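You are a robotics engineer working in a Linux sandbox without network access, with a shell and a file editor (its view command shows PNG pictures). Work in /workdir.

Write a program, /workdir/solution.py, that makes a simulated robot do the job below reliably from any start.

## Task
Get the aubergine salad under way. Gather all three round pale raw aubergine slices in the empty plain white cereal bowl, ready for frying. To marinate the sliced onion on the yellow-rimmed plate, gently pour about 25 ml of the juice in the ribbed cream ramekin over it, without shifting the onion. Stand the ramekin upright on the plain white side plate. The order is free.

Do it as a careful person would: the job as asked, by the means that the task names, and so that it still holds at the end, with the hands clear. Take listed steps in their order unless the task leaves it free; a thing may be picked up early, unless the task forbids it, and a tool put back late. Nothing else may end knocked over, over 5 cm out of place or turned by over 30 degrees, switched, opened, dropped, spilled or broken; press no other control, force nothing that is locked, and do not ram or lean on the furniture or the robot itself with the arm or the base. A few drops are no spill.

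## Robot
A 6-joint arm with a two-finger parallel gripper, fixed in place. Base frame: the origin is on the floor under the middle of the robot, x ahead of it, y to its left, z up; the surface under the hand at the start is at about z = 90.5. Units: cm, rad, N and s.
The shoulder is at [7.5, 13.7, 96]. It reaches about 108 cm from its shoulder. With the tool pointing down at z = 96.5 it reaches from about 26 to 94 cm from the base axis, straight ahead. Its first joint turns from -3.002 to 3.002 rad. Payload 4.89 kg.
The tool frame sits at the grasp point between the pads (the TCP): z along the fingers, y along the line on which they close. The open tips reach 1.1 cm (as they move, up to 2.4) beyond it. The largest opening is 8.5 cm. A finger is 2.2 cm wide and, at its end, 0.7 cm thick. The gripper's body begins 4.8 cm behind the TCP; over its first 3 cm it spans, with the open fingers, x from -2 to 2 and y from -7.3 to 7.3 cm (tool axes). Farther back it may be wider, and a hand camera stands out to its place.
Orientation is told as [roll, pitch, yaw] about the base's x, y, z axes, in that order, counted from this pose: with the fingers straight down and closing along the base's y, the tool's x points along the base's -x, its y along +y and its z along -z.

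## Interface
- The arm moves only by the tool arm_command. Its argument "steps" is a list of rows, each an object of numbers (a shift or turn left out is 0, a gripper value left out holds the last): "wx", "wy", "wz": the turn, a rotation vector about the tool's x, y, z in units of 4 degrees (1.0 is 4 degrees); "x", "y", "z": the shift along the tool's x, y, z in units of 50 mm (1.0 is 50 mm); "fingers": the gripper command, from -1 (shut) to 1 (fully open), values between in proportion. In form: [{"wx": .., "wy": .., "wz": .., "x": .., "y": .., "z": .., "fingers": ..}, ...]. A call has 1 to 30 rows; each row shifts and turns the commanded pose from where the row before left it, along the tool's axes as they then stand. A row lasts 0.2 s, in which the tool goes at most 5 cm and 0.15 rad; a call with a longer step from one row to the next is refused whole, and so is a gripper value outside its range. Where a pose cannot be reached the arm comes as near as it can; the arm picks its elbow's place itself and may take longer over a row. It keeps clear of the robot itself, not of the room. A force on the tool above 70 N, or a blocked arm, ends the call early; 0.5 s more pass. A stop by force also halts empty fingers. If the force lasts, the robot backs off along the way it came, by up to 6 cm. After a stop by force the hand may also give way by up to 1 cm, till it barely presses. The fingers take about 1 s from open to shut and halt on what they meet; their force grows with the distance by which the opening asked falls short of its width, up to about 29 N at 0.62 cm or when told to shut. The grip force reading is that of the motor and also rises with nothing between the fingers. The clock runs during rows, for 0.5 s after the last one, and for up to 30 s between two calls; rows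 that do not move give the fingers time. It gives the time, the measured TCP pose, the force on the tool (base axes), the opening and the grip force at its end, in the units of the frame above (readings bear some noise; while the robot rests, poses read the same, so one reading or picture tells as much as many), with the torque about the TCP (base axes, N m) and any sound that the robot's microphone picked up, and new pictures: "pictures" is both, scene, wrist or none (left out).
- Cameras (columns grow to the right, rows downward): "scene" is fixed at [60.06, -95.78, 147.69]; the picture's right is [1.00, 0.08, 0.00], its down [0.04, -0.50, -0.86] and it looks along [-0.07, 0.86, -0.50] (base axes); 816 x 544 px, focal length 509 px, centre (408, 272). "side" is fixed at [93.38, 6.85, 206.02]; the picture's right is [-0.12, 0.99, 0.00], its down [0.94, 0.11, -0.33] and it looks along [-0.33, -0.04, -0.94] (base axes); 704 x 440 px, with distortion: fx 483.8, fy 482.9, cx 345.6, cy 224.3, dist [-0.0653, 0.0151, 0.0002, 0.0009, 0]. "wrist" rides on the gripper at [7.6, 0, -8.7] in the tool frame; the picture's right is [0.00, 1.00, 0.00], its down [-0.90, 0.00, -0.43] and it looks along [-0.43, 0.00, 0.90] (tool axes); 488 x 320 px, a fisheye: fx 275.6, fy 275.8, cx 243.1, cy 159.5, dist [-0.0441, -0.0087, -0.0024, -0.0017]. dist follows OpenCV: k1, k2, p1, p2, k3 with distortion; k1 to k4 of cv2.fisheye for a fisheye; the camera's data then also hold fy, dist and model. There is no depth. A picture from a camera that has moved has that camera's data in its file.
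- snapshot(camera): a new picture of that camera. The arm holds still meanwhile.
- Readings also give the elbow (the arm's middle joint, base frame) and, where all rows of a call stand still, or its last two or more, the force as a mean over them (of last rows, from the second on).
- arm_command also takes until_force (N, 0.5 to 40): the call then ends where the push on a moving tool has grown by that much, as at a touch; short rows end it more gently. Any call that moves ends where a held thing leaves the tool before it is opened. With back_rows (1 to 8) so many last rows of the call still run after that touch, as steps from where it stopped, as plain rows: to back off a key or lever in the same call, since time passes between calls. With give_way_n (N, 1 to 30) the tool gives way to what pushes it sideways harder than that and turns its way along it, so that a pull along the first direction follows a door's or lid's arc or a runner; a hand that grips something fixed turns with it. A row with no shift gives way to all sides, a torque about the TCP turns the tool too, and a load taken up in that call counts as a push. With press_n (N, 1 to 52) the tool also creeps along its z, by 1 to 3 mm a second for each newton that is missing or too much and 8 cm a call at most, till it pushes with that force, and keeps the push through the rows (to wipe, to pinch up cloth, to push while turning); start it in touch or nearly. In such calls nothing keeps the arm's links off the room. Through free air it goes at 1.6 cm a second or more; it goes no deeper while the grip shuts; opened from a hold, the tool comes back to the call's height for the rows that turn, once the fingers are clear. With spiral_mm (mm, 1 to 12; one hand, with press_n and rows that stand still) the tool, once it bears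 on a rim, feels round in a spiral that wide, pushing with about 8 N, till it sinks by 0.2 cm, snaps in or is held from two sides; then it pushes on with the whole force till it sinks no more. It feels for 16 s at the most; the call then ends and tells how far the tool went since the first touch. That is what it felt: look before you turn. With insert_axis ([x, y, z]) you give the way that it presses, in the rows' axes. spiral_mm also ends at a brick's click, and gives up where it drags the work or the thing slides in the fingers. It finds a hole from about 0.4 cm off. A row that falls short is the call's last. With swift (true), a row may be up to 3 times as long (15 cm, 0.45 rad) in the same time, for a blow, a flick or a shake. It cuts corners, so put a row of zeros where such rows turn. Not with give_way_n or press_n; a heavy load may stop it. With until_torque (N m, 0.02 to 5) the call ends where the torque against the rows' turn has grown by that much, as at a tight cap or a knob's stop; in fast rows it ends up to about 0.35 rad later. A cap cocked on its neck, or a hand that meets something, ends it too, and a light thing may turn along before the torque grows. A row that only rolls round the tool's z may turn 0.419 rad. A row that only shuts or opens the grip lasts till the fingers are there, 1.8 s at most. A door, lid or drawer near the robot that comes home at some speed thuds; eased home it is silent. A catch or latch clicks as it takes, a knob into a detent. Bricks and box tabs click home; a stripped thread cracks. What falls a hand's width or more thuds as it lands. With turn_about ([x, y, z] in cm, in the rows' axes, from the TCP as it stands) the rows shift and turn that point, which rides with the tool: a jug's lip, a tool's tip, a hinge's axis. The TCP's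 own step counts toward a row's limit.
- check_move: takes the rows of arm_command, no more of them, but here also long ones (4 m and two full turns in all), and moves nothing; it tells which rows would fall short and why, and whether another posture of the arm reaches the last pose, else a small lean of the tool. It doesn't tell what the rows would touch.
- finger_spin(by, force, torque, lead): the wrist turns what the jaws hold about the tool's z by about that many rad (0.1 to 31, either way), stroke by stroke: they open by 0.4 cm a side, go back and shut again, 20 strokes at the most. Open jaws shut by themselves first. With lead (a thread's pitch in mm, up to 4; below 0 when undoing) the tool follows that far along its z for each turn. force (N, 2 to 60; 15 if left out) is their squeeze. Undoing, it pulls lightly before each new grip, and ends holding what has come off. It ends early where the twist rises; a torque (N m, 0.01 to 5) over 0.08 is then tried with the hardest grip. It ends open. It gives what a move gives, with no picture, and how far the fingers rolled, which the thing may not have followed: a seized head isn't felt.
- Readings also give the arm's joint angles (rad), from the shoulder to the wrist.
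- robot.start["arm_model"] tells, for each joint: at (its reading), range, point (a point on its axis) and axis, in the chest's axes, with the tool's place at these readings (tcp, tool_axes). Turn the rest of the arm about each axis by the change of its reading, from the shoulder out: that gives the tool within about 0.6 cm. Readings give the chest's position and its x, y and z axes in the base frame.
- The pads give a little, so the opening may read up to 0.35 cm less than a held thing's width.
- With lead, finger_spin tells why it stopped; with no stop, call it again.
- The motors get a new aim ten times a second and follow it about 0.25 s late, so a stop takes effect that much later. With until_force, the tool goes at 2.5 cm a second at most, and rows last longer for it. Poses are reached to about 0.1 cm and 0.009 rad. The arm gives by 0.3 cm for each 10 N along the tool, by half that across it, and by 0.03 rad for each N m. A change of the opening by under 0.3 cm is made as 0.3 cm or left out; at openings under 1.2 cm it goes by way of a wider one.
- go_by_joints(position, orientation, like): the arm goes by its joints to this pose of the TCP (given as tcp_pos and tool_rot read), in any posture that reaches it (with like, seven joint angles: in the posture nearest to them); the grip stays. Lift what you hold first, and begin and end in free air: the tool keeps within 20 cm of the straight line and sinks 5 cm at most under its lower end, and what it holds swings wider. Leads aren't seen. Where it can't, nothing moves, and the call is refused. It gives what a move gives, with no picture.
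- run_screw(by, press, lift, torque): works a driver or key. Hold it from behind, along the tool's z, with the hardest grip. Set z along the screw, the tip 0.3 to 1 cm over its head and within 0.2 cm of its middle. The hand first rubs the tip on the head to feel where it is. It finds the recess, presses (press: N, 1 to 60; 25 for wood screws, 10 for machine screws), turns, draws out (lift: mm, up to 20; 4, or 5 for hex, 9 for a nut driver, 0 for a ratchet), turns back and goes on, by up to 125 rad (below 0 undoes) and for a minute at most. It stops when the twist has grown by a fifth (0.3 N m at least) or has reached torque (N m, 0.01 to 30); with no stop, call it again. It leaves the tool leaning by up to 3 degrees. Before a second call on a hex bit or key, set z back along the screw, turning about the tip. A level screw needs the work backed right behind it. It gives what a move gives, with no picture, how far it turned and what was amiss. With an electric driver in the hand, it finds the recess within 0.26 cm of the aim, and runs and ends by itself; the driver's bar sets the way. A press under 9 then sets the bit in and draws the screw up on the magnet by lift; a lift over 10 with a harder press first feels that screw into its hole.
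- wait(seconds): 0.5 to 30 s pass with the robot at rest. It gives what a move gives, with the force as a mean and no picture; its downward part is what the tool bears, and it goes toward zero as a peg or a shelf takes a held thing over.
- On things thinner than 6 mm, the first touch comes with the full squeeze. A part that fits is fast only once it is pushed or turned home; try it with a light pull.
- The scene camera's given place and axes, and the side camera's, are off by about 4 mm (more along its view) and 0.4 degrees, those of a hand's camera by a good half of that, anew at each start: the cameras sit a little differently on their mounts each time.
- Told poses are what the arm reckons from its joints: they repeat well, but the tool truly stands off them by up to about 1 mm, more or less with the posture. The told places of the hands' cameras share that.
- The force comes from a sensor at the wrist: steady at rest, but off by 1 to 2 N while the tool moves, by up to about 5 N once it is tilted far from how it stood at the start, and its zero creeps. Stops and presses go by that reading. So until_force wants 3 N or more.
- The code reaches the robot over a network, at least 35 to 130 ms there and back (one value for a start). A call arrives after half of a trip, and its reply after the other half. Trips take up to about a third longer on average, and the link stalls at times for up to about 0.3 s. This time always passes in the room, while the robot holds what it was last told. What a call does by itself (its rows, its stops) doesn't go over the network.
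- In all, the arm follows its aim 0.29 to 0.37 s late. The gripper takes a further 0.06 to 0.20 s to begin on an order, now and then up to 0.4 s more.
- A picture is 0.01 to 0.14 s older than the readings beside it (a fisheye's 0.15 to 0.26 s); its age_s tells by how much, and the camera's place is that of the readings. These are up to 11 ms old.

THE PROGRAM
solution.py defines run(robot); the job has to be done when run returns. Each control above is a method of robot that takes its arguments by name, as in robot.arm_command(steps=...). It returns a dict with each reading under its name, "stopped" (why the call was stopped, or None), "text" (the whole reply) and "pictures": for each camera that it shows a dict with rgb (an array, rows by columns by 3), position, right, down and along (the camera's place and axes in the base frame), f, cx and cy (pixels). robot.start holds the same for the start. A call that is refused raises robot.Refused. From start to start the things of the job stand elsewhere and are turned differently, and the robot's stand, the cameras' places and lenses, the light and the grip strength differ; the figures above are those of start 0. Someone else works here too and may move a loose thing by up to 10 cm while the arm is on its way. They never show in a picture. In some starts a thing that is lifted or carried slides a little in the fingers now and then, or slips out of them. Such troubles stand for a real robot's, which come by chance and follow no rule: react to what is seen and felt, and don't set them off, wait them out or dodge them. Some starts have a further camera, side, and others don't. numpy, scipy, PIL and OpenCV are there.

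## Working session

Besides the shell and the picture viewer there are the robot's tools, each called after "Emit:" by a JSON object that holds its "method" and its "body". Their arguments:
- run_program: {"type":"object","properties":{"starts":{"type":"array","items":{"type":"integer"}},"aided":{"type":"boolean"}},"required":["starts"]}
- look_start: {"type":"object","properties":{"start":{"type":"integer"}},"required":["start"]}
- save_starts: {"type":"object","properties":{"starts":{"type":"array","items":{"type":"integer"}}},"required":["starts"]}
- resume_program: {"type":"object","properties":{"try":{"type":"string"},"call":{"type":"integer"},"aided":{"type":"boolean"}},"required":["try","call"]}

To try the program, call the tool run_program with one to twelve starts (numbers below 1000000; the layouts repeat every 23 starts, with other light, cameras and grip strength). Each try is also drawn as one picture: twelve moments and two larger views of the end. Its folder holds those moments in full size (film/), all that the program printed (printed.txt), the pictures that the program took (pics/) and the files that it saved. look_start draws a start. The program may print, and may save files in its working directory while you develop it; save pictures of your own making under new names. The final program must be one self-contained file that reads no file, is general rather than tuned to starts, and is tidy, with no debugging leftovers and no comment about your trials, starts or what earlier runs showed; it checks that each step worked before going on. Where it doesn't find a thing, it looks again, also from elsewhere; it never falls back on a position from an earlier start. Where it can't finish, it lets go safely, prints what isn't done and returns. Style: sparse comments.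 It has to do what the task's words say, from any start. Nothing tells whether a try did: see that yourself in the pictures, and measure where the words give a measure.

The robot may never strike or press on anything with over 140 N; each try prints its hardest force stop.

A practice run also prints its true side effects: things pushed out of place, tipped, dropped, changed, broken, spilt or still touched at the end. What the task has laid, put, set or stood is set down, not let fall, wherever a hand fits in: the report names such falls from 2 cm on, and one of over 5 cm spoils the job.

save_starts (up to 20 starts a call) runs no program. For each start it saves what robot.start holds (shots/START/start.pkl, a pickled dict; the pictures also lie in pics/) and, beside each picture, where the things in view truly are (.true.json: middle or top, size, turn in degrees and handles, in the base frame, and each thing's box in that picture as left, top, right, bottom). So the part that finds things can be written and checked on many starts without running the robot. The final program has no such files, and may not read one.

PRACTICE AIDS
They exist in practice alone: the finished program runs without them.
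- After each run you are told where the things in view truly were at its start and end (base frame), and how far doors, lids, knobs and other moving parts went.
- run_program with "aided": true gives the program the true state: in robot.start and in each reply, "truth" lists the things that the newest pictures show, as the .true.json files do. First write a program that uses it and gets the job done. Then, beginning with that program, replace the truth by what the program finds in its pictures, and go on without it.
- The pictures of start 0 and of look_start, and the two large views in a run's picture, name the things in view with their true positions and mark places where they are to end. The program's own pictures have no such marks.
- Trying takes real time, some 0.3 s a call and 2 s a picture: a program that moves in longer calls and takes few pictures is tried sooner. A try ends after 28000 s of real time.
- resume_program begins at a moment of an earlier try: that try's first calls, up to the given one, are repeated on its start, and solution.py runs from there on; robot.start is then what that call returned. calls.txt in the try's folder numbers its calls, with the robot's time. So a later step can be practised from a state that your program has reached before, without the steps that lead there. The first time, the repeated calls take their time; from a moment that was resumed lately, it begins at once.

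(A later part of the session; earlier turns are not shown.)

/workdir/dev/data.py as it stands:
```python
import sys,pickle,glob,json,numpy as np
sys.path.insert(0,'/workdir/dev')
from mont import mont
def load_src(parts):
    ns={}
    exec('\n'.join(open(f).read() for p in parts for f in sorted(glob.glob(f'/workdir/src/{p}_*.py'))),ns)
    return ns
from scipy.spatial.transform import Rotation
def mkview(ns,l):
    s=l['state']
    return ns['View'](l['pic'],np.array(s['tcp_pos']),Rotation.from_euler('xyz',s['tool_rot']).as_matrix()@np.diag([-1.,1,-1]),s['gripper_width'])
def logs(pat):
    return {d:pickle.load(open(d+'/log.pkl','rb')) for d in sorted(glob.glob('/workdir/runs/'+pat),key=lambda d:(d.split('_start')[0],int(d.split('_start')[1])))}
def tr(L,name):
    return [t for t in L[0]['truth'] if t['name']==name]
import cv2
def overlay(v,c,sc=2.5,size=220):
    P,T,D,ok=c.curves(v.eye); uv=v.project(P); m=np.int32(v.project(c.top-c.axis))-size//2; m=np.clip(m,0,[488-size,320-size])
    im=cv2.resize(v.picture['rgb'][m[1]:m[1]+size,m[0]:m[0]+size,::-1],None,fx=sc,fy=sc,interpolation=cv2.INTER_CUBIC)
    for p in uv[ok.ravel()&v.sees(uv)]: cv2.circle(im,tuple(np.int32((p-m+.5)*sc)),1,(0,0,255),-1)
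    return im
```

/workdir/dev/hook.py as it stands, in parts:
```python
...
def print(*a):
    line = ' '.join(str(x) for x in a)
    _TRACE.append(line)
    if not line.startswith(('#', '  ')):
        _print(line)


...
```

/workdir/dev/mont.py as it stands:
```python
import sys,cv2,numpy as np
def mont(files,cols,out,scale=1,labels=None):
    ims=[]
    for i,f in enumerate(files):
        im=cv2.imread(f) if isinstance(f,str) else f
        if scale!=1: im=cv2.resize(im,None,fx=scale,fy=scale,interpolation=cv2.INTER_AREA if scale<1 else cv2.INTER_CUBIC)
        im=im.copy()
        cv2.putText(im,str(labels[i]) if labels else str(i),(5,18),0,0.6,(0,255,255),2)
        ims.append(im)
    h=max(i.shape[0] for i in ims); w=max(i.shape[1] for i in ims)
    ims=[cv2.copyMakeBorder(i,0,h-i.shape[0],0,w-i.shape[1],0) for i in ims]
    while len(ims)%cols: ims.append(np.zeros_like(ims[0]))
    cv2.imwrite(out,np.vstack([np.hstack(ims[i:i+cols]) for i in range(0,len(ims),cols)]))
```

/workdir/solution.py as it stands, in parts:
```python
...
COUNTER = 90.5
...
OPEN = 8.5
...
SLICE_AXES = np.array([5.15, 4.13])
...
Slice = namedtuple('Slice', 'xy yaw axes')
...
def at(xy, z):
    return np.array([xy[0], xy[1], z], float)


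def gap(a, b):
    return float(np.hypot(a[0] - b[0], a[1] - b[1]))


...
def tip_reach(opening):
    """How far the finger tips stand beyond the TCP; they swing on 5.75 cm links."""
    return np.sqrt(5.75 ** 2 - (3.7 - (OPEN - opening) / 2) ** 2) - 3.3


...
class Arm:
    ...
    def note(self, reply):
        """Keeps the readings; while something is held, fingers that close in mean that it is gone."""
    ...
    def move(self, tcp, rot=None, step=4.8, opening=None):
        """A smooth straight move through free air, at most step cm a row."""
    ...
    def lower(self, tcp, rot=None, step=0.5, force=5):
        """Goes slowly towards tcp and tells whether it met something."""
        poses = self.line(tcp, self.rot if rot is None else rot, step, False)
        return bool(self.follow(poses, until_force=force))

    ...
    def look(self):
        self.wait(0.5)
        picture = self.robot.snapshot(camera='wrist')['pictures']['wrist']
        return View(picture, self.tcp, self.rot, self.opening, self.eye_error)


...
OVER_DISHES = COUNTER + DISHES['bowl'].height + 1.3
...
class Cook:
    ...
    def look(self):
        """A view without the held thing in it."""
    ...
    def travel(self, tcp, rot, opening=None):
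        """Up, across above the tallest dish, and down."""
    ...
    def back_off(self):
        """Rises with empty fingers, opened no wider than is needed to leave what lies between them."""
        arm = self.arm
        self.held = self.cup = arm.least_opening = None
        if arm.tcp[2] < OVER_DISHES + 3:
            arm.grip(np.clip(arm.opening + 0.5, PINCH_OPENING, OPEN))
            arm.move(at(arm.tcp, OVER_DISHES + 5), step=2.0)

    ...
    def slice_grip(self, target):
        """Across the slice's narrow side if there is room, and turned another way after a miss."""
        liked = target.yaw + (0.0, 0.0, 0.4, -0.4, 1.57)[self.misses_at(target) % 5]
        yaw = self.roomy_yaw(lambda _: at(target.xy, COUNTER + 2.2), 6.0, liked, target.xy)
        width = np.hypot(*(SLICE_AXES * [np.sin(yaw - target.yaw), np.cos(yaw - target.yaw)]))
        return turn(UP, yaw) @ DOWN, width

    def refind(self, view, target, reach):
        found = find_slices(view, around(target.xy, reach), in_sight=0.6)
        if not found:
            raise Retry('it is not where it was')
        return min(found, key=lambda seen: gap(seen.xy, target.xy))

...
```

```bash
cd /workdir; for s in 40 41 42 43 44 45 46 47 48 49 50 51; do echo "== $s"; python3 - $s <<'E'
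import re,sys
out=[]
for line in open(f'/workdir/runs/019_start{sys.argv[1]}/trace.txt'):
    m=re.match(r'#(\d+) t\S+ (\S+) n(\d+) p\[(.*?)\] r\[(.*?)\] F\[(.*?)\] w(\S+) g(\S+)',line)
    if m and m[2]=='take_slice' :
        out.append(f"{'z'+m[4].split(',')[2].strip()+' ' if m[3]!='3' else ''}{m[7]}/{m[8]}")
    elif line.startswith('A slice') or line.startswith('  laid'):
        print('  ',' '.join(out[3:]),'|',line.strip()[:40]); out=[]
E
done
```

```text
== 40
   z92.82 5.63/0.0 4.31/0.1 4.0/1.9 z94.82 4.0/1.4 | laid [62.24 53.75 91.84] [62.28 53.77] 0
   z92.85 5.68/0.1 4.28/0.1 3.95/2.7 z94.84 3.95/2.0 | laid [62.26 53.27 92.47] [62.29 53.32] 0
   z92.77 5.63/0.1 4.37/0.1 4.03/0.0 4.31/0.0 3.84/0.1 4.12/0.1 3.75/1.2 4.03/0.0 3.72/0.0 | A slice: the fingers closed on nothing; 
   z92.88 5.6/0.1 4.31/0.1 3.92/0.0 4.2/0.1 3.81/0.0 4.12/0.0 3.72/0.5 4.03/0.2 3.67/1.3 z94.87 3.67/1.6 | laid [62.18 53.6  93.1 ] [62.22 53.71] 0
== 41
   z92.91 5.64/0.1 4.32/0.0 4.0/1.0 4.28/0.2 3.93/3.0 z94.86 3.93/2.6 | laid [60.79 47.66 91.89] [60.8  47.73] 0
   z92.75 5.6/0.0 4.32/0.1 4.0/1.7 z94.79 4.0/2.2 | laid [60.92 47.35 92.43] [60.85 47.3 ] 0
   z92.91 5.68/0.2 4.28/0.0 4.0/1.5 z94.89 4.0/2.2 | laid [60.9  47.41 93.07] [60.97 47.41] 0
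== 42
   z92.84 5.64/0.0 4.32/0.1 3.88/6.0 z94.85 3.88/6.0 | laid [53.3 42.8 91.9] [53.27 42.75] 0.15
   z92.82 5.64/0.1 4.32/0.2 4.56/1.1 4.22/0.1 3.84/0.4 4.11/0.1 3.77/1.0 4.05/0.0 3.64/4.9 z94.86 3.64/5.2 | laid [53.3  42.81 92.46] [53.25 42.74] 0
   z92.76 5.61/0.0 4.28/0.1 4.01/3.2 z94.77 4.01/2.6 | laid [53.28 42.78 93.03] [53.25 42.74] 0
== 43
   z92.9 5.65/0.0 4.32/0.0 3.96/3.1 z94.85 3.96/3.3 | laid [46.66 60.06 91.86] [46.63 60.08] 0
    | A slice: it is not where it was; looking
   z92.86 6.05/0.1 4.64/0.1 4.39/0.0 4.57/0.1 4.21/1.8 z94.84 4.21/1.4 | laid [46.74 60.02 92.43] [46.67 60.06] 0
    | A slice: it is not where it was; looking
   z92.8 5.83/0.1 4.54/0.1 4.32/0.1 4.36/0.1 4.0/0.6 4.32/0.2 4.1/0.1 4.21/0.1 3.85/0.8 4.18/0.0 3.74/1.2 4.03/0.1 3.71/2.8 z94.83 3.71/2.8 | laid [46.83 60.31 93.06] [46.86 60.29] 0
== 44
   z92.82 5.66/0.0 4.33/0.0 3.86/0.0 4.21/0.1 3.78/0.1 4.1/0.0 3.71/1.1 4.06/0.1 3.78/0.0 | A slice: the fingers closed on nothing; 
   z92.84 5.66/0.1 4.33/0.0 3.86/0.1 4.21/0.1 3.82/0.6 4.13/0.0 3.82/0.7 4.02/0.0 3.63/1.0 | A slice: the fingers closed on nothing; 
   z92.84 5.62/0.1 4.33/0.0 3.98/0.1 4.21/0.1 3.82/0.8 4.13/0.1 3.74/0.5 4.1/0.1 3.59/0.8 | A slice: the fingers closed on nothing; 
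    | A slice: it is not where it was; looking
   z92.82 5.66/0.0 4.33/0.0 3.94/0.1 4.25/0.1 3.82/0.1 4.13/0.1 3.71/0.0 4.06/0.1 3.67/0.7 | A slice: the fingers closed on nothing; 
   z92.81 5.66/0.0 4.33/0.1 3.94/0.0 4.25/0.1 3.82/0.1 4.13/0.0 3.71/0.0 4.06/0.1 3.67/0.7 | A slice: the fingers closed on nothing; 
   z92.81 5.69/0.1 4.29/0.0 3.86/0.0 4.21/0.1 3.78/0.2 4.1/0.2 3.67/0.1 4.02/0.0 3.63/0.9 | A slice: the fingers closed on nothing; 
    | A slice: it is not where it was; looking
   z92.77 5.85/0.1 4.52/0.1 4.13/0.0 4.45/0.0 4.06/0.0 4.33/0.1 3.82/0.4 4.17/0.0 3.78/1.2 4.1/0.1 3.55/3.3 z94.78 3.55/2.9 | laid [59.67 49.49 91.88] [59.63 49.39] 0
   z92.8 5.85/0.1 4.52/0.0 4.13/0.0 4.45/0.1 4.06/0.0 4.33/0.1 3.94/0.0 4.25/0.2 3.82/0.8 4.17/0.1 3.74/2.9 z94.81 3.74/2.5 | laid [59.81 48.95 92.42] [59.78 48.94] 0
    | A slice: it is not where it was; looking
   z92.79 5.85/0.0 4.52/0.2 4.13/0.1 4.45/0.2 4.06/0.1 4.33/0.0 3.82/0.0 4.25/0.0 3.82/0.1 4.13/0.0 3.63/0.0 3.94/0.1 3.55/1.1 | A slice: the fingers closed on nothing; 
    | A slice: it is not where it was; looking
    | A slice: it is not where it was; looking
== 45
   z92.87 5.64/0.0 4.32/0.1 3.99/2.2 z94.81 3.99/2.3 | laid [48.49 42.1  91.88] [48.52 42.14] 0
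   z92.84 5.67/0.1 4.29/0.1 3.96/2.7 z94.87 3.96/2.6 | laid [48.53 42.21 92.46] [48.49 42.2 ] 0
   z92.86 5.64/0.1 4.35/0.1 3.87/0.1 4.17/0.0 3.75/0.0 4.08/0.1 3.69/0.3 3.99/0.0 3.63/0.9 | A slice: the fingers closed on nothing; 
   z92.86 5.67/0.1 4.29/0.1 3.87/0.1 4.2/0.0 3.81/0.1 4.08/0.1 3.69/0.6 3.99/0.1 3.63/1.0 | A slice: the fingers closed on nothing; 
   z92.9 5.85/0.1 4.53/0.0 4.11/0.0 4.44/0.1 3.93/0.0 4.23/0.0 3.84/0.0 4.11/0.0 3.81/1.2 4.08/0.0 3.75/1.6 z94.86 3.75/1.7 | laid [48.49 42.28 93.03] [48.46 42.27] 0
== 46
   z92.89 5.64/0.1 4.32/0.0 3.94/2.3 z94.89 3.94/1.5 | laid [52.63 42.5  91.75] [52.6  42.54] 0
   z92.89 5.64/0.1 4.35/0.1 3.91/4.0 z94.91 3.91/4.3 | laid [52.5  42.56 92.36] [52.56 42.59] 0
   z92.8 5.61/0.0 4.32/0.1 4.01/1.4 z94.79 4.01/1.7 | laid [52.45 42.6  93.09] [52.51 42.67] 0
== 47
    | A slice: it is not where it was; looking
   z92.87 5.63/0.2 4.31/0.1 3.95/0.1 4.23/0.1 3.84/0.0 4.17/0.0 3.75/0.1 4.03/0.1 3.64/0.0 | A slice: the fingers closed on nothing; 
   z92.84 5.63/0.0 4.31/0.1 3.92/0.1 4.23/0.1 3.84/0.0 4.12/0.0 3.72/0.0 4.03/0.0 3.64/0.3 | A slice: the fingers closed on nothing; 
   z92.84 5.71/0.0 4.4/0.0 4.0/5.0 z94.87 4.0/4.7 | laid [61.94 41.85 91.85] [61.88 41.88] -
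   z92.77 5.68/0.0 4.28/0.0 3.89/0.0 4.17/0.1 3.75/0.1 4.09/0.2 3.67/0.2 3.95/0.0 3.61/0.7 | A slice: the fingers closed on nothing; 
   z92.85 5.63/0.0 4.31/0.1 3.92/0.0 4.23/0.1 3.84/0.1 4.12/0.0 3.72/0.0 4.03/0.1 3.64/0.1 | A slice: the fingers closed on nothing; 
   z92.8 5.85/0.1 4.51/0.1 4.12/0.0 4.45/0.1 4.03/0.0 4.31/0.1 3.84/0.1 4.17/0.1 3.81/0.7 4.09/0.2 3.75/2.0 z94.77 3.75/2.5 | laid [62.12 41.89 92.43] [62.05 41.94] -
   z92.82 5.85/0.1 4.45/0.0 4.03/0.1 4.31/0.0 3.92/0.0 4.23/0.1 3.84/0.1 4.23/0.0 3.75/1.2 4.03/0.1 3.67/1.5 z94.81 3.67/1.1 | laid [62.14 41.85 93.01] [62.15 41.86] -
== 48
   z92.83 5.64/0.1 4.32/0.1 4.05/2.0 z94.81 4.05/1.7 | laid [47.86 57.23 91.86] [47.89 57.12] 0
    | A slice: it is not where it was; looking
   z92.86 5.61/0.1 4.32/0.1 4.01/1.4 z94.81 4.01/2.0 | laid [47.96 57.05 92.48] [47.88 57.02] 0
   z92.89 5.68/0.0 4.28/0.1 4.01/2.3 z94.87 4.01/1.6 | laid [48.08 56.83 93.06] [48.16 56.83] 0
== 49
   z92.81 5.64/0.1 4.32/0.0 3.95/0.3 4.29/0.1 3.77/0.1 4.08/0.0 3.69/0.5 4.0/0.1 3.64/1.3 z94.76 3.64/1.6 | laid [57.93 41.5  91.8 ] [57.89 41.5 ] 0
   z92.89 5.64/0.0 4.37/0.0 3.95/3.9 z94.84 3.95/3.3 | laid [57.84 41.36 92.4 ] [57.79 41.38] 0
   z92.72 5.59/0.1 4.32/0.0 4.0/2.0 z94.81 4.0/1.6 | A slice: it slipped out of the fingers; 
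   z92.74 5.59/0.1 4.32/0.1 4.0/1.7 z94.83 4.0/2.0 | laid [57.9  41.55 93.11] [57.89 41.49] 0
== 50
   z92.8 5.64/0.1 4.32/0.2 4.0/4.5 z94.88 3.96/2.5 | laid [58.62 35.52 91.8 ] [58.62 35.55] 0
   z92.76 5.64/0.2 4.32/0.1 4.08/1.6 z94.84 3.96/1.8 | laid [58.36 35.65 92.47] [58.42 35.69] 0
   z92.81 5.64/0.1 4.36/0.0 3.92/5.0 z94.89 3.92/4.9 | laid [58.43 35.85 93.09] [58.46 35.8 ] 0
== 51
   z92.91 5.64/0.0 4.31/0.1 4.01/2.0 z94.95 4.01/1.4 | laid [55.79 46.98 91.79] [55.82 47.  ] 0
   z92.82 5.68/0.0 4.28/0.0 4.01/2.0 z94.86 4.01/2.1 | laid [55.73 47.05 92.41] [55.78 47.04] 0
   z92.81 5.68/0.1 4.28/0.1 4.01/2.5 z94.84 4.01/2.3 | laid [55.91 46.64 93.01] [55.84 46.7 ] 0
```

```bash
cd /workdir/dev; python3 - <<'E'
from data import *
ns=load_src('ab')
ims=[];lab=[]
for s in (40,44,45,47):
    L=list(logs(f'019_start{s}').values())[0]
    k=0
    for i,l in enumerate(L):
        if l['tag']=='take_slice' and l['state']['tcp_pos'][2]<96 and k<8:
            im=l['pic']['rgb'][110:270,160:330,::-1]
            ims.append(cv2.resize(im,None,fx=1.4,fy=1.4,interpolation=cv2.INTER_CUBIC)); lab.append(f"{s} {i} {l['state']['tcp_pos'][0]:.0f},{l['state']['tcp_pos'][1]:.0f}"); k+=1
    while k<8: ims.append(0*ims[-1]); lab.append(''); k+=1
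mont(ims,8,'/workdir/dev/a.png',1,lab)
E
grep -n 'take_slice' ../runs/019_start47/trace.txt | sed -n 8,40p | cut -c1-140
```

```text
23:#25 t41.9 take_slice n2 p[41.6, 38.37, 101.03] r[-0.003, 0.005, 1.299] F[-0.2, -1.1, 0.9] w5.63 g0.1  
24:#26 t45.6 take_slice n15 p[41.59, 38.37, 93.82] r[-0.004, -0.004, 1.299] F[-0.2, -1.5, 1.0] w5.63 g0.1  
25:#28 pic 7 take_slice>look>look
26:#29 t48.0 take_slice n2 p[41.73, 38.41, 93.83] r[0.005, -0.004, 1.29] F[0.0, -0.8, 0.5] w5.63 g0.1  
27:#30 t50.1 take_slice n7 p[41.62, 38.38, 92.87] r[0.0, 0.002, 1.297] F[-0.3, -0.9, 0.2] w5.63 g0.2  
28:#31 t51.9 take_slice n3 p[41.62, 38.38, 92.87] r[0.0, 0.002, 1.297] F[-0.3, -0.9, 0.2] w4.31 g0.1  
29:#32 t53.6 take_slice n3 p[41.61, 38.38, 92.87] r[0.0, 0.002, 1.297] F[-0.2, -0.7, 0.6] w3.95 g0.1 STOP stopped in row 3: the held thing l
30:#33 t55.0 take_slice n3 p[41.62, 38.38, 92.88] r[0.0, 0.002, 1.297] F[-0.3, -0.6, 0.3] w4.23 g0.1  
31:#34 t56.6 take_slice n3 p[41.62, 38.38, 92.88] r[0.0, 0.002, 1.297] F[-0.5, -0.6, 0.4] w3.84 g0.0  
32:#35 t58.0 take_slice n3 p[41.62, 38.38, 92.88] r[0.0, 0.002, 1.297] F[-0.3, -0.5, 0.4] w4.17 g0.0  
33:#36 t59.6 take_slice n3 p[41.62, 38.38, 92.88] r[0.0, 0.002, 1.297] F[-0.3, -0.6, 0.5] w3.75 g0.1  
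34:#37 t61.0 take_slice n3 p[41.62, 38.38, 92.88] r[0.0, 0.002, 1.297] F[-0.1, -0.3, 0.4] w4.03 g0.1  
35:#38 t62.5 take_slice n3 p[41.62, 38.38, 92.88] r[0.0, 0.002, 1.297] F[-0.2, -0.5, 0.3] w3.64 g0.0  
45:#47 t80.2 take_slice>travel n13 p[54.08, 20.5, 103.45] r[0.005, 0.003, -1.166] F[0.3, -0.9, 0.3] w5.63 g0.0  
46:#49 pic 10 take_slice>look>look
47:#50 t82.6 take_slice n2 p[54.34, 20.35, 101.16] r[0.0, -0.003, -1.175] F[0.1, -1.6, -0.1] w5.63 g0.0  
48:#51 t86.3 take_slice n15 p[54.33, 20.33, 93.92] r[0.0, -0.003, -1.175] F[0.0, -1.0, 0.0] w5.63 g0.0  
49:#53 pic 11 take_slice>look>look
50:#54 t88.7 take_slice n2 p[54.23, 20.39, 93.94] r[0.0, 0.009, -1.173] F[0.2, -0.7, -0.3] w5.63 g0.1  
51:#55 t91.1 take_slice n8 p[54.24, 20.3, 92.84] r[0.0, -0.003, -1.173] F[-0.9, -0.8, 1.4] w5.63 g0.0  
52:#56 t92.8 take_slice n3 p[54.25, 20.3, 92.84] r[0.0, -0.003, -1.173] F[-1.0, -0.7, 1.0] w4.31 g0.1  
53:#57 t94.5 take_slice n3 p[54.25, 20.3, 92.79] r[0.0, -0.003, -1.174] F[-0.9, -0.7, 0.7] w3.92 g0.1 STOP stopped in row 3: the held thing 
54:#58 t95.9 take_slice n3 p[54.25, 20.3, 92.8] r[0.0, -0.003, -1.174] F[-0.9, -0.7, 0.9] w4.23 g0.1  
55:#59 t97.5 take_slice n3 p[54.25, 20.3, 92.8] r[0.0, -0.003, -1.174] F[-1.0, -0.9, 0.7] w3.84 g0.0  
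56:#60 t98.8 take_slice n3 p[54.25, 20.31, 92.8] r[0.0, -0.003, -1.174] F[-0.9, -0.8, 0.8] w4.12 g0.0  
57:#61 t100.4 take_slice n3 p[54.25, 20.3, 92.81] r[0.0, -0.003, -1.174] F[-1.1, -0.5, 0.7] w3.72 g0.0  
58:#62 t101.7 take_slice n3 p[54.25, 20.3, 92.81] r[0.0, -0.003, -1.174] F[-0.9, -0.8, 0.6] w4.03 g0.0  
59:#63 t103.3 take_slice n3 p[54.25, 20.3, 92.82] r[0.0, -0.003, -1.174] F[-0.9, -0.5, 1.0] w3.64 g0.3  
66:#69 t115.7 take_slice>travel n11 p[39.58, 15.77, 103.55] r[-0.001, -0.003, 0.942] F[-0.1, -0.9, -0.3] w5.71 g0.0  
67:#71 pic 13 take_slice>look>look
69:#72 t118.1 take_slice n2 p[39.36, 15.57, 101.08] r[0.0, -0.002, 0.864] F[-0.3, -0.4, 1.4] w5.71 g0.0  
70:#73 t121.9 take_slice n15 p[39.4, 15.58, 93.88] r[0.0, -0.002, 0.864] F[-0.6, -0.4, 0.5] w5.71 g0.1  
71:#75 pic 14 take_slice>look>look
```

View /workdir/dev/a.png

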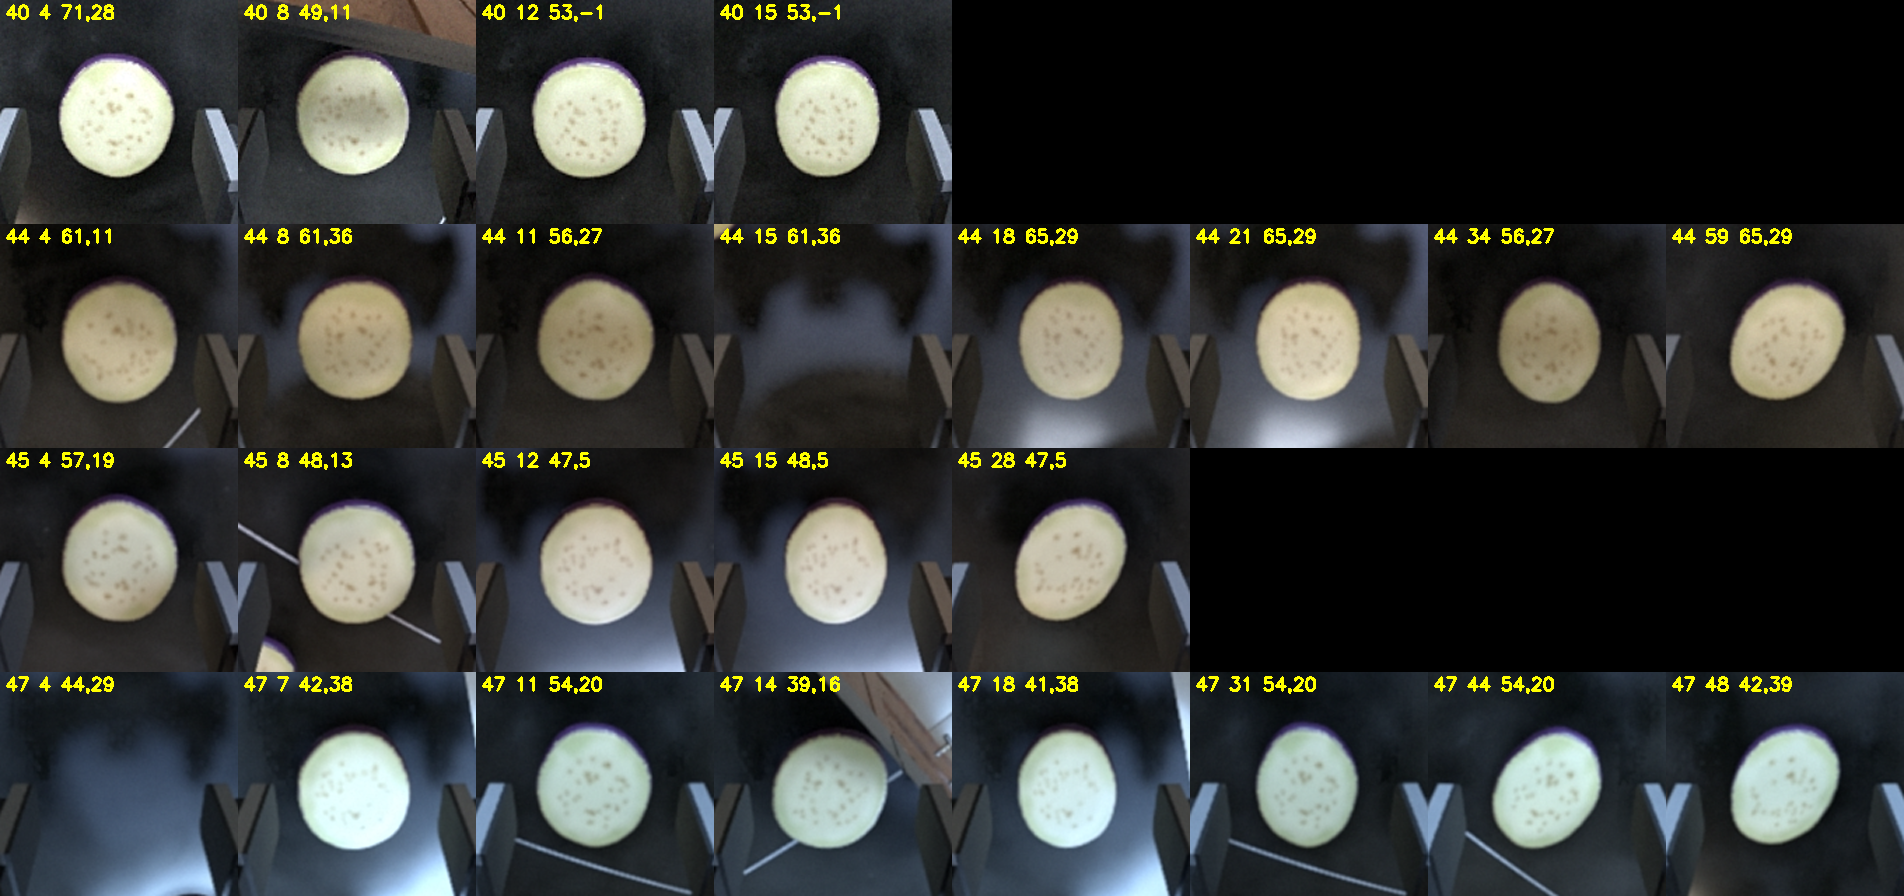

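```bash
cd /workdir; for s in 0 1 2 3 4 5 6 7 8 9 10 11; do [ -d runs/008_start$s ] && echo "$s: $(grep 'take_slice n3 ' runs/008_start$s/trace.txt | sed 's/.* w//' | cut -c1-30 | tr -s ' ' | tr '\n' '|')"; done; grep -h 'take_slice n3' runs/019_start4[0-9]/trace.txt | grep -o 'STOP.*' | sort | uniq -c
cat > dev/x4.py <<'E'


def _run(robot):
    cook = Cook(robot)
    arm = cook.arm
    slices = []
    for t in robot.start['truth']:
        kind = {'ramekin': 'ramekin', 'yellow-rimmed plate': 'onion plate', 'cereal bowl': 'bowl', 'side plate': 'side plate'}.get(t['name'])
        if kind:
            cook.dishes[kind] = np.array(t['centre'][:2])
        if t['name'] == 'raw aubergine slice':
            slices.append(Slice(np.array(t['centre'][:2]), np.radians(t['yaw']), SLICE_AXES))

    def f(w):
        return 2 * w / OPEN - 1

    def cmd(rows):
        r = robot.arm_command(steps=rows)
        arm.note(r)
        return r

    still = [{'x': 0.0}, {'x': 0.0}]
    for k, target in enumerate(slices):
        try:
            for _ in range(3):
                rot, width = cook.slice_grip(target)
                cook.travel(at(target.xy, OVER_DISHES + 5), rot, width + 1.5)
                target = cook.refind(cook.look(), target, 12)
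            rot, width = cook.slice_grip(target)
            arm.lower(at(target.xy, COUNTER + tip_reach(width + 1.5) + 1.4), rot)
            target = cook.refind(cook.look(), target, 3)
            arm.move(at(target.xy, arm.tcp[2]), rot, 0.5)
            arm.lower(at(target.xy, COUNTER + tip_reach(width) + 0.1), rot, 0.15, 4)
        except Retry as why:
            print(why)
            cook.back_off()
            continue
        print('slice', k, round(width, 2))
        for name, plan in PLANS[k % len(PLANS)]:
            out = []
            for n in range(5):
                for rows in plan:
                    r = cmd([{'fingers': f(w)} for w in rows] + still)
                out.append(f"{r['gripper_width']}/{r['finger_force']}{'!' if r['stopped'] else ''}")
                cmd([{'fingers': f(5.63)}])
            size = [t['size'] for t in robot.snapshot(camera='wrist')['truth'] if t['name'] == 'raw aubergine slice' and gap(t['centre'], arm.tcp) < 2]
            print('-', name, ' '.join(out), size)
        cook.back_off()


PLANS = [[('long4.0', [[4.0]]), ('long3.9', [[3.9]]), ('long3.8', [[3.8]]), ('short', [[4.3], [3.9]])],
         [('short4.0', [[4.35], [4.0]]), ('mid3.9', [[4.8], [3.9]]), ('short', [[4.3], [3.9]])],
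         [('ramp3.9', [[5.2, 4.9, 4.55, 4.25, 3.9]]), ('long3.9', [[3.9]]), ('long3.7', [[3.7]])]]
E
cat src/*.py dev/hook.py dev/x4.py > solution.py; python3 -c "import ast;ast.parse(open('solution.py').read())"
```

```text
0: 3.92 g4.6 |3.92 g4.7 |3.88 g3.9 |
2: 3.89 g5.2 |3.89 g6.6 |3.92 g6.6 |
4: 3.88 g5.0 |3.91 g5.0 |3.91 g4.5 |
6: 3.99 g3.4 |3.88 g4.9 |3.92 g3.7 |
7: 3.91 g4.5 |3.91 g5.2 |3.91 g3.4 |
8: 3.92 g4.7 |3.88 g4.3 |3.95 g3.6 |
9: 3.88 g4.9 |3.92 g5.5 |3.88 g5.1 |
10: 3.92 g5.1 |3.95 g0.9 STOP stopped in row |3.53 g4.9 |3.92 g5.1 |
     17 STOP stopped in row 3: the held thing left the tool; the commanded pose is now the measured one 
```

Emit:
{"method": "run_program", "body": {"starts": [44,47,40,45,10,49], "aided": true}}

```text
start 44: the program ran to its end; ended at 248 s after 178 calls; force stops 0; side effects: raw brinjal broken; raw brinjal broken; raw brinjal broken; picture: runs/020_start44/film.png
truly, at the start (base frame, cm): raw aubergine slice middle [56.2, 27.3, 90.8], turned -165.0 degrees; cereal bowl middle [59.9, 49.3, 93.9], turned -176.0 degrees; raw aubergine slice middle [61.2, 11.7, 90.8], turned -149.0 degrees; raw aubergine slice middle [60.5, 36.2, 90.8], turned 90.0 degrees; ramekin middle [46.4, 9.4, 92.8], turned -54.0 degrees; yellow-rimmed plate middle [82.8, 2.8, 91.8], turned -90.0 degrees; side plate middle [54.8, -26.5, 91.5], turned 115.0 degrees
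truly, at the end (base frame, cm): raw aubergine slice middle [56.2, 27.2, 90.8], turned -167.0 degrees; cereal bowl middle [59.9, 49.3, 93.9], turned -176.0 degrees; raw aubergine slice middle [61.3, 11.6, 90.8], turned -150.0 degrees; raw aubergine slice middle [60.5, 36.2, 90.8], turned 88.0 degrees; ramekin middle [46.4, 9.4, 92.8], turned -54.0 degrees; yellow-rimmed plate middle [82.8, 2.8, 91.8], turned -90.0 degrees; side plate middle [54.8, -26.5, 91.5], turned 115.0 degrees; fried aubergine slice middle [79.8, 26.5, 93.3], turned -52.0 degrees; fried aubergine strip middle [79.4, 24.8, 93.2], turned -106.0 degrees; fried aubergine strip middle [80.4, 25.4, 93.3], turned -119.0 degrees; fried aubergine strip middle [78.8, 22.8, 92.3], turned 158.0 degrees; fried aubergine slice middle [80.0, 23.7, 93.0], turned 167.0 degrees; fried aubergine slice middle [80.2, 24.7, 92.0], turned 76.0 degrees; fried aubergine strip middle [81.6, 25.5, 92.7], turned 2.0 degrees; fried aubergine slice middle [79.0, 21.6, 92.3], turned -44.0 degrees; fried aubergine slice middle [81.9, 24.2, 93.6], turned -13.0 degrees
truly, parts that move: top drawer slides from 0 (shut) to 475 (open) mm: 0 at the start, 0 to 0 on the way, 0 at the end
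slice 0 4.13
- long4.0 4.1/1.1 4.13/1.0 4.06/1.0 4.1/0.8 4.06/1.4 [[5.2, 4.2, 0.6]]
- long3.9 3.98/4.5 3.94/3.8 4.1/0.0! 3.86/0.0 3.86/0.1 [[5.2, 4.2, 0.6]]
- long3.8 3.78/0.7 3.78/0.7 3.78/0.0 3.78/0.1 3.78/0.1 [[5.2, 4.2, 0.6]]
- short 3.86/0.1 3.86/0.1 3.86/0.1 3.86/0.0 3.86/0.1 [[5.2, 4.2, 0.6]]
slice 1 4.13
- short4.0 4.06/0.7 4.1/1.2 4.1/1.2 4.06/1.0 4.06/0.4 [[5.2, 4.1, 0.6]]
- mid3.9 4.17/0.1! 3.86/0.1 3.98/0.0 3.98/0.1 3.98/0.0 [[5.2, 4.1, 0.6]]
- short 3.98/0.0 3.98/0.1 3.98/0.1 3.98/0.1 3.98/0.0 [[5.2, 4.1, 0.6]]
slice 2 4.13
- ramp3.9 3.94/3.7 3.98/1.9 3.98/2.0 3.94/3.6 3.98/2.2 [[5.1, 4.1, 0.6]]
- long3.9 3.94/0.0! 3.94/0.1 3.94/0.1 3.94/0.0 3.94/0.0 [[5.1, 4.1, 0.6]]
- long3.7 3.71/0.1! 3.67/0.1 3.67/0.1 3.67/0.0 3.67/0.0 [[5.1, 4.1, 0.6]]

start 47: the program ran to its end; ended at 257 s after 178 calls; force stops 0; side effects: raw brinjal broken; raw brinjal broken; raw brinjal broken; picture: runs/020_start47/film.png
truly, at the start (base frame, cm): raw aubergine slice middle [54.2, 20.2, 90.8], turned -61.0 degrees; cereal bowl middle [62.0, 41.8, 93.9], turned -75.0 degrees; raw aubergine slice middle [43.9, 29.5, 90.8], turned 87.0 degrees; raw aubergine slice middle [39.6, 15.6, 90.8], turned 34.0 degrees; ramekin middle [43.1, 4.1, 92.8], turned 27.0 degrees; yellow-rimmed plate middle [77.8, 2.8, 91.8], turned -90.0 degrees; side plate middle [49.7, -24.1, 91.5], turned 100.0 degrees; outer onion layer middle [73.6, -2.1, 91.5], turned 126.0 degrees; inner onion layer middle [72.5, 0.1, 92.0], turned -48.0 degrees; teaspoon middle [75.0, -26.5, 91.2], turned 3.0 degrees; middle onion layer middle [72.7, 0.1, 91.9], turned -48.0 degrees; outer onion layer middle [73.0, 0.2, 91.9], turned -48.0 degrees; onion heart middle [75.5, -1.7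, 92.1], turned 41.0 degrees; middle onion layer middle [71.8, 1.6, 91.6], turned -35.0 degrees; inner onion layer middle [75.5, -1.3, 92.1], turned 41.0 degrees; outer onion layer middle [72.0, 1.7, 91.5], turned -35.0 degrees
truly, at the end (base frame, cm): raw aubergine slice middle [54.3, 20.2, 90.8], turned -63.0 degrees; cereal bowl middle [62.0, 41.8, 93.9], turned -75.0 degrees; raw aubergine slice middle [43.8, 29.5, 90.8], turned 85.0 degrees; raw aubergine slice middle [39.5, 15.7, 90.8], turned 35.0 degrees; ramekin middle [43.1, 4.1, 92.8], turned 27.0 degrees; yellow-rimmed plate middle [77.8, 2.8, 91.8], turned -90.0 degrees; side plate middle [49.7, -24.1, 91.5], turned 100.0 degrees; fried aubergine slice middle [74.0, 20.3, 92.0], turned -73.0 degrees; onion sliver middle [72.0, 3.0, 91.7], turned 69.0 degrees; fried aubergine slice middle [74.0, 21.6, 92.3], turned -44.0 degrees; green chilli slice middle [70.8, 0.3, 91.7], turned -109.0 degrees; fried aubergine slice middle [74.7, 20.5, 93.4], turned -90.0 degrees; outer onion layer middle [72.9, 5.2, 91.4], turned 145.0 degrees; outer onion layer middle [73.1, 3.9, 92.0], turned 100.0 degrees; middle onion layer middle [71.8, 1.6, 91.6], turned -35.0 degrees; middle onion layer middle [73.3, 3.9, 92.0], turned 100.0 degrees
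slice 0 4.13
- long4.0 4.09/1.0 4.09/0.5 4.03/1.1 4.03/0.9 4.09/0.8 [[5.2, 4.2, 0.6]]
- long3.9 3.95/2.9 3.92/4.3 3.95/3.0 3.92/4.3 3.95/2.6 [[5.2, 4.2, 0.6]]
- long3.8 3.89/5.8 3.92/6.1 3.92/4.6 3.92/5.0 3.92/5.2 [[5.2, 4.2, 0.6]]
- short 4.0/2.8 3.89/0.0! 3.89/0.1 3.89/0.0 3.89/0.1 [[5.2, 4.2, 0.6]]
slice 1 4.13
- short4.0 4.03/1.3 4.03/0.3 4.09/0.6 4.09/0.9 4.0/1.0 [[5.2, 4.1, 0.6]]
- mid3.9 3.95/2.0 3.89/5.3 3.92/0.1! 3.92/0.1 3.92/0.0 [[5.2, 4.1, 0.6]]
- short 3.92/0.1 3.92/0.2 3.92/0.1 3.92/0.2 3.89/0.0 [[5.2, 4.1, 0.6]]
slice 2 4.21
- ramp3.9 4.0/5.8 4.2/1.0! 3.95/0.1 3.92/0.1 3.92/0.1 [[5.1, 4.1, 0.6]]
- long3.9 3.92/0.0 3.92/0.2 3.92/0.0 3.92/0.1 3.92/0.0 [[5.1, 4.1, 0.6]]
- long3.7 3.64/4.8 3.67/0.0! 3.67/0.1 3.67/0.0 3.72/0.0 [[5.1, 4.1, 0.6]]

start 40: the program ran to its end; ended at 185 s after 128 calls; force stops 0; side effects: raw brinjal broken; picture: runs/020_start40/film.png
truly, at the start (base frame, cm): raw aubergine slice middle [70.8, 27.3, 90.8], turned -83.0 degrees; cereal bowl middle [62.4, 53.5, 93.9], turned -65.0 degrees; raw aubergine slice middle [49.6, 11.1, 90.8], turned 18.0 degrees; raw aubergine slice middle [52.8, -1.5, 90.8], turned 112.0 degrees; ramekin middle [68.5, 9.0, 92.8], turned -129.0 degrees; yellow-rimmed plate middle [87.8, 2.8, 91.8], turned -90.0 degrees; side plate middle [58.8, -38.8, 91.5], turned 154.0 degrees
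truly, at the end (base frame, cm): raw aubergine slice middle [70.7, 27.3, 90.8], turned -85.0 degrees; cereal bowl middle [62.4, 53.5, 93.9], turned -65.0 degrees; raw aubergine slice middle [52.5, 7.0, 90.8], turned 22.0 degrees; raw aubergine slice middle [52.8, -1.5, 90.8], turned 110.0 degrees; ramekin middle [68.5, 9.0, 92.8], turned -129.0 degrees; yellow-rimmed plate middle [87.8, 2.8, 91.8], turned -90.0 degrees; side plate middle [58.8, -38.8, 91.5], turned 154.0 degrees; green chilli slice middle [80.8, 0.3, 91.7], turned -109.0 degrees; onion heart middle [81.4, 1.4, 91.7], turned -35.0 degrees; onion heart middle [82.2, 0.1, 92.0], turned -48.0 degrees; middle onion layer middle [81.8, 1.6, 91.6], turned -35.0 degrees; onion sliver middle [82.0, 3.0, 91.7], turned 69.0 degrees; inner onion layer middle [82.5, 0.1, 92.0], turned -48.0 degrees; outer onion layer middle [82.0, 1.7, 91.5], turned -35.0 degrees; middle onion layer middle [82.7, 0.1, 91.9], turned -48.0 degrees; outer onion layer middle [83.1, 3.9, 92.0], turned 100.0 degrees
slice 0 4.13
- long4.0 4.09/1.1 4.09/0.8 4.03/1.5 4.03/0.9 4.09/0.4 [[5.2, 4.2, 0.6]]
- long3.9 3.95/2.3 4.4/0.7! 3.92/0.0 3.92/0.1 3.92/0.1 [[5.2, 4.2, 0.6]]
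- long3.8 3.89/1.1 3.89/0.8 3.81/1.4 3.84/0.4 3.89/0.9 [[5.2, 4.2, 0.6]]
- short 3.95/0.1 3.95/0.0 3.95/0.0 3.89/0.9 3.89/0.4 [[5.2, 4.2, 0.6]]
it is not where it was
slice 2 4.13
- ramp3.9 4.4/1.3! 3.95/1.9 4.0/1.8 4.0/2.7! 3.95/0.1! [[5.1, 4.1, 0.6]]
- long3.9 3.95/0.0 3.95/0.1 3.95/0.0 3.95/0.0 3.95/0.0 [[5.1, 4.1, 0.6]]
- long3.7 3.75/0.0 3.75/0.2 3.75/0.0 3.75/0.1 3.75/0.1 [[5.1, 4.1, 0.6]]

start 45: the program ran to its end; ended at 269 s after 179 calls; force stops 0; side effects: raw brinjal broken; raw brinjal broken; picture: runs/020_start45/film.png
truly, at the start (base frame, cm): raw aubergine slice middle [57.0, 18.8, 90.8], turned 157.0 degrees; cereal bowl middle [48.6, 42.3, 93.9], turned -77.0 degrees; raw aubergine slice middle [47.2, 5.0, 90.8], turned 91.0 degrees; raw aubergine slice middle [47.9, 12.8, 90.8], turned 126.0 degrees; ramekin middle [49.8, -5.7, 92.8], turned 40.0 degrees; yellow-rimmed plate middle [77.8, -2.2, 91.8], turned -90.0 degrees; side plate middle [52.0, -42.9, 91.5], turned 6.0 degrees; inner onion layer middle [72.5, -4.9, 92.0], turned -48.0 degrees; middle onion layer middle [72.7, -4.9, 91.9], turned -48.0 degrees; outer onion layer middle [73.6, -7.1, 91.5], turned 126.0 degrees; outer onion layer middle [73.0, -4.8, 91.9], turned -48.0 degrees; outer onion layer middle [72.0, -3.3, 91.5], turned -35.0 degrees; inner onion layer middle [75.5, -6.3, 92.1], turned 41.0 degrees; middle onion layer middle [75.4, -6.0, 92.1], turned 41.0 degrees; outer onion layer middle [73.1, -1.1, 92.0], turned 100.0 degrees; outer onion layer middle [75.4, -5.7, 92.1], turned 41.0 degrees
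truly, at the end (base frame, cm): raw aubergine slice middle [56.9, 18.7, 90.8], turned 155.0 degrees; cereal bowl middle [48.6, 42.3, 93.9], turned -77.0 degrees; raw aubergine slice middle [47.4, 4.9, 90.8], turned 90.0 degrees; raw aubergine slice middle [47.8, 12.7, 90.8], turned 125.0 degrees; ramekin middle [49.8, -5.7, 92.8], turned 40.0 degrees; yellow-rimmed plate middle [77.8, -2.2, 91.8], turned -90.0 degrees; side plate middle [52.0, -42.9, 91.5], turned 6.0 degrees; fried aubergine slice middle [74.0, 16.6, 92.3], turned -44.0 degrees; fried aubergine slice middle [74.7, 15.5, 93.4], turned -90.0 degrees; fried aubergine strip middle [74.4, 19.8, 93.2], turned -106.0 degrees; fried aubergine slice middle [75.1, 13.9, 92.5], turned -46.0 degrees; fried aubergine slice middle [75.0, 18.7, 93.0], turned 167.0 degrees; fried aubergine slice middle [76.2, 15.5, 93.6], turned 170.0 degrees; fried aubergine strip middle [75.9, 13.9, 92.4], turned -44.0 degrees; fried aubergine slice middle [74.8, 21.5, 93.3], turned -52.0 degrees; fried aubergine strip middle [75.4, 20.4, 93.3], turned -119.0 degrees
slice 0 4.13
- long4.0 4.08/0.6 4.08/0.8 4.05/1.1 4.05/1.6 4.08/0.9 [[5.2, 4.2, 0.6]]
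- long3.9 3.96/2.7 3.93/4.3 3.99/2.3 3.96/3.3 3.93/4.5 [[5.2, 4.2, 0.6]]
- long3.8 3.93/4.5 3.93/3.9 3.96/3.5 3.96/4.2 3.96/4.1 [[5.2, 4.2, 0.6]]
- short 3.99/2.1 3.96/2.5 3.93/4.3 3.99/2.7 3.96/2.6 [[5.2, 4.2, 0.6]]
slice 1 4.13
- short4.0 4.08/0.9 3.99/0.9 4.05/0.9 4.08/1.1 4.08/0.9 [[5.2, 4.1, 0.6]]
- mid3.9 3.96/2.6 3.96/0.0! 3.87/0.1 3.87/0.1 3.87/0.0 [[5.2, 4.1, 0.6]]
- short 3.87/0.2 3.87/0.1 3.87/0.1 3.87/0.2 3.87/0.1 [[5.2, 4.1, 0.6]]
slice 2 4.13
- ramp3.9 3.99/2.1 3.93/4.2 3.96/0.0! 3.96/0.0 3.93/0.1 [[5.1, 4.1, 0.6]]
- long3.9 3.93/0.0 3.93/0.1 3.93/0.1 3.93/0.1 3.93/0.1 [[5.1, 4.1, 0.6]]
- long3.7 3.72/0.0 3.72/0.1 3.72/0.1 3.72/0.0 3.72/0.1 [[5.1, 4.1, 0.6]]

start 10: the program ran to its end; ended at 250 s after 178 calls; force stops 0; side effects: raw brinjal broken; picture: runs/020_start10/film.png
truly, at the start (base frame, cm): raw aubergine slice middle [54.6, 16.8, 90.8], turned 175.0 degrees; cereal bowl middle [47.1, 44.0, 93.9], turned 132.0 degrees; raw aubergine slice middle [50.2, 8.8, 90.8], turned -133.0 degrees; raw aubergine slice middle [43.8, 18.1, 90.8], turned 121.0 degrees; ramekin middle [47.2, -19.2, 92.8], turned -80.0 degrees; yellow-rimmed plate middle [77.8, -2.2, 91.8], turned -90.0 degrees; side plate middle [50.2, -38.4, 91.5], turned 167.0 degrees; outer onion layer middle [73.1, -1.1, 92.0], turned 100.0 degrees; outer onion layer middle [72.0, -3.3, 91.5], turned -35.0 degrees; outer onion layer middle [73.0, -4.8, 91.9], turned -48.0 degrees; red onion piece middle [74.3, 0.5, 92.1], turned -123.0 degrees; onion heart middle [74.6, 1.7, 92.0], turned -48.0 degrees; inner onion layer middle [74.9, 1.8, 92.1], turned -47.0 degrees; middle onion layer middle [75.0, 1.8, 92.1], turned -47.0 degrees; outer onion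 layer middle [75.2, 1.9, 92.2], turned -47.0 degrees; inner onion layer middle [76.2, -2.5, 92.8], turned -64.0 degrees
truly, at the end (base frame, cm): raw aubergine slice middle [54.5, 16.7, 90.8], turned 172.0 degrees; cereal bowl middle [47.1, 44.0, 93.9], turned 132.0 degrees; raw aubergine slice middle [50.2, 8.7, 90.8], turned -136.0 degrees; raw aubergine slice middle [43.7, 18.0, 90.8], turned 119.0 degrees; ramekin middle [47.2, -19.2, 92.8], turned -80.0 degrees; yellow-rimmed plate middle [77.8, -2.2, 91.8], turned -90.0 degrees; side plate middle [50.2, -38.4, 91.5], turned 167.0 degrees; fried aubergine slice middle [74.0, 16.6, 92.3], turned -44.0 degrees; fried aubergine strip middle [74.4, 19.8, 93.2], turned -106.0 degrees; fried aubergine slice middle [74.0, 15.3, 92.0], turned -73.0 degrees; fried aubergine slice middle [74.7, 15.5, 93.4], turned -90.0 degrees; fried aubergine slice middle [74.8, 21.5, 93.3], turned -52.0 degrees; fried aubergine slice middle [75.0, 18.7, 93.0], turned 167.0 degrees; fried aubergine strip middle [75.4, 20.4, 93.3], turned -119.0 degrees; fried aubergine slice middle [76.2, 15.5, 93.6], turned 171.0 degrees; fried aubergine slice middle [76.2, 15.7, 92.7], turned -68.0 degrees
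slice 0 4.13
- long4.0 4.09/0.3 4.09/0.8 4.03/1.5 4.09/0.9 4.12/0.9 [[5.2, 4.2, 0.6]]
- long3.9 4.0/2.4 4.0/2.6 3.95/3.7 4.0/2.2 4.0/2.2 [[5.2, 4.2, 0.6]]
- long3.8 3.92/4.6 3.95/4.3 3.92/3.6! 3.95/3.8 3.75/0.1! [[5.2, 4.2, 0.6]]
- short 3.89/0.1 3.89/0.0 3.89/0.0 3.89/0.0 3.89/0.1 [[5.2, 4.2, 0.6]]
slice 1 4.13
- short4.0 4.03/1.1 4.03/0.8 4.09/0.6 4.09/0.6 4.03/1.3 [[5.2, 4.1, 0.6]]
- mid3.9 3.95/4.3 4.0/2.2 3.95/2.8 3.92/0.1! 3.92/0.0 [[5.2, 4.1, 0.6]]
- short 3.92/0.1 3.92/0.0 3.92/0.0 3.92/0.0 3.92/0.1 [[5.2, 4.1, 0.6]]
slice 2 4.13
- ramp3.9 3.95/2.4 4.12/1.4! 3.89/0.1 3.95/0.2 3.92/0.1 [[5.1, 4.1, 0.6]]
- long3.9 3.92/0.1 3.92/0.1 3.92/0.1 3.92/0.1 3.92/0.1 [[5.1, 4.1, 0.6]]
- long3.7 3.75/1.0 3.81/0.0 3.72/1.2 3.75/0.9 3.75/0.5 [[5.1, 4.1, 0.6]]

start 49: the program ran to its end; ended at 193 s after 143 calls; force stops 0; side effects: raw brinjal broken; picture: runs/020_start49/film.png
truly, at the start (base frame, cm): raw aubergine slice middle [39.6, 28.0, 90.8], turned 49.0 degrees; cereal bowl middle [57.9, 41.4, 93.9], turned -72.0 degrees; raw aubergine slice middle [58.1, 4.4, 90.8], turned 160.0 degrees; raw aubergine slice middle [42.8, 16.9, 90.8], turned 164.0 degrees; ramekin middle [45.0, 0.4, 92.8], turned 151.0 degrees; yellow-rimmed plate middle [77.8, 2.8, 91.8], turned -90.0 degrees; side plate middle [49.2, -35.6, 91.5], turned 8.0 degrees
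truly, at the end (base frame, cm): raw aubergine slice middle [39.5, 28.1, 90.8], turned 47.0 degrees; cereal bowl middle [57.9, 41.4, 93.9], turned -72.0 degrees; raw aubergine slice middle [58.2, 4.5, 90.8], turned 159.0 degrees; raw aubergine slice middle [46.6, 8.3, 90.8], turned 161.0 degrees; ramekin middle [45.0, 0.4, 92.8], turned 151.0 degrees; yellow-rimmed plate middle [77.8, 2.8, 91.8], turned -90.0 degrees; side plate middle [49.2, -35.6, 91.5], turned 8.0 degrees; fried aubergine strip middle [74.4, 24.8, 93.2], turned -106.0 degrees; outer onion layer middle [72.9, 5.2, 91.4], turned 145.0 degrees; fried aubergine slice middle [75.0, 23.7, 93.0], turned 167.0 degrees; outer onion layer middle [73.1, 3.9, 92.0], turned 100.0 degrees; fried aubergine slice middle [74.8, 26.5, 93.3], turned -52.0 degrees; fried aubergine slice middle [76.2, 20.5, 93.6], turned 171.0 degrees; red onion piece middle [74.3, 5.5, 92.1], turned -123.0 degrees; inner onion layer middle [74.9, 6.8, 92.1], turned -47.0 degrees; fried aubergine strip middle [76.9, 20.9, 93.9], turned 142.0 degrees
truly, parts that move: top drawer slides from 0 (shut) to 475 (open) mm: 0 at the start, 0 to 0 on the way, 0 at the end
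slice 0 4.13
- long4.0 4.08/1.0 4.08/0.8 4.03/1.6 4.08/1.0 4.08/0.8 [[5.2, 4.2, 0.6]]
- long3.9 4.0/2.5 3.93/3.6 4.0/2.3 3.95/2.7 3.93/4.1 [[5.2, 4.2, 0.6]]
- long3.8 3.95/3.6 3.95/3.8 3.95/3.4 4.03/0.1! 3.87/0.9 [[5.2, 4.2, 0.6]]
- short 3.95/0.2 3.95/0.1 3.95/0.0 3.95/0.1 3.95/0.0 [[5.2, 4.2, 0.6]]
slice 1 4.13
- short4.0 4.08/1.0 4.03/1.4 4.03/1.0 4.08/0.5 4.03/1.3 [[5.2, 4.1, 0.6]]
- mid3.9 4.0/2.6 3.95/2.7 3.95/0.0! 3.95/0.0 3.95/0.1 [[5.2, 4.1, 0.6]]
- short 3.95/0.1 3.95/0.3 3.95/0.1 3.95/0.1 3.95/0.1 [[5.2, 4.1, 0.6]]
it is not where it was
```

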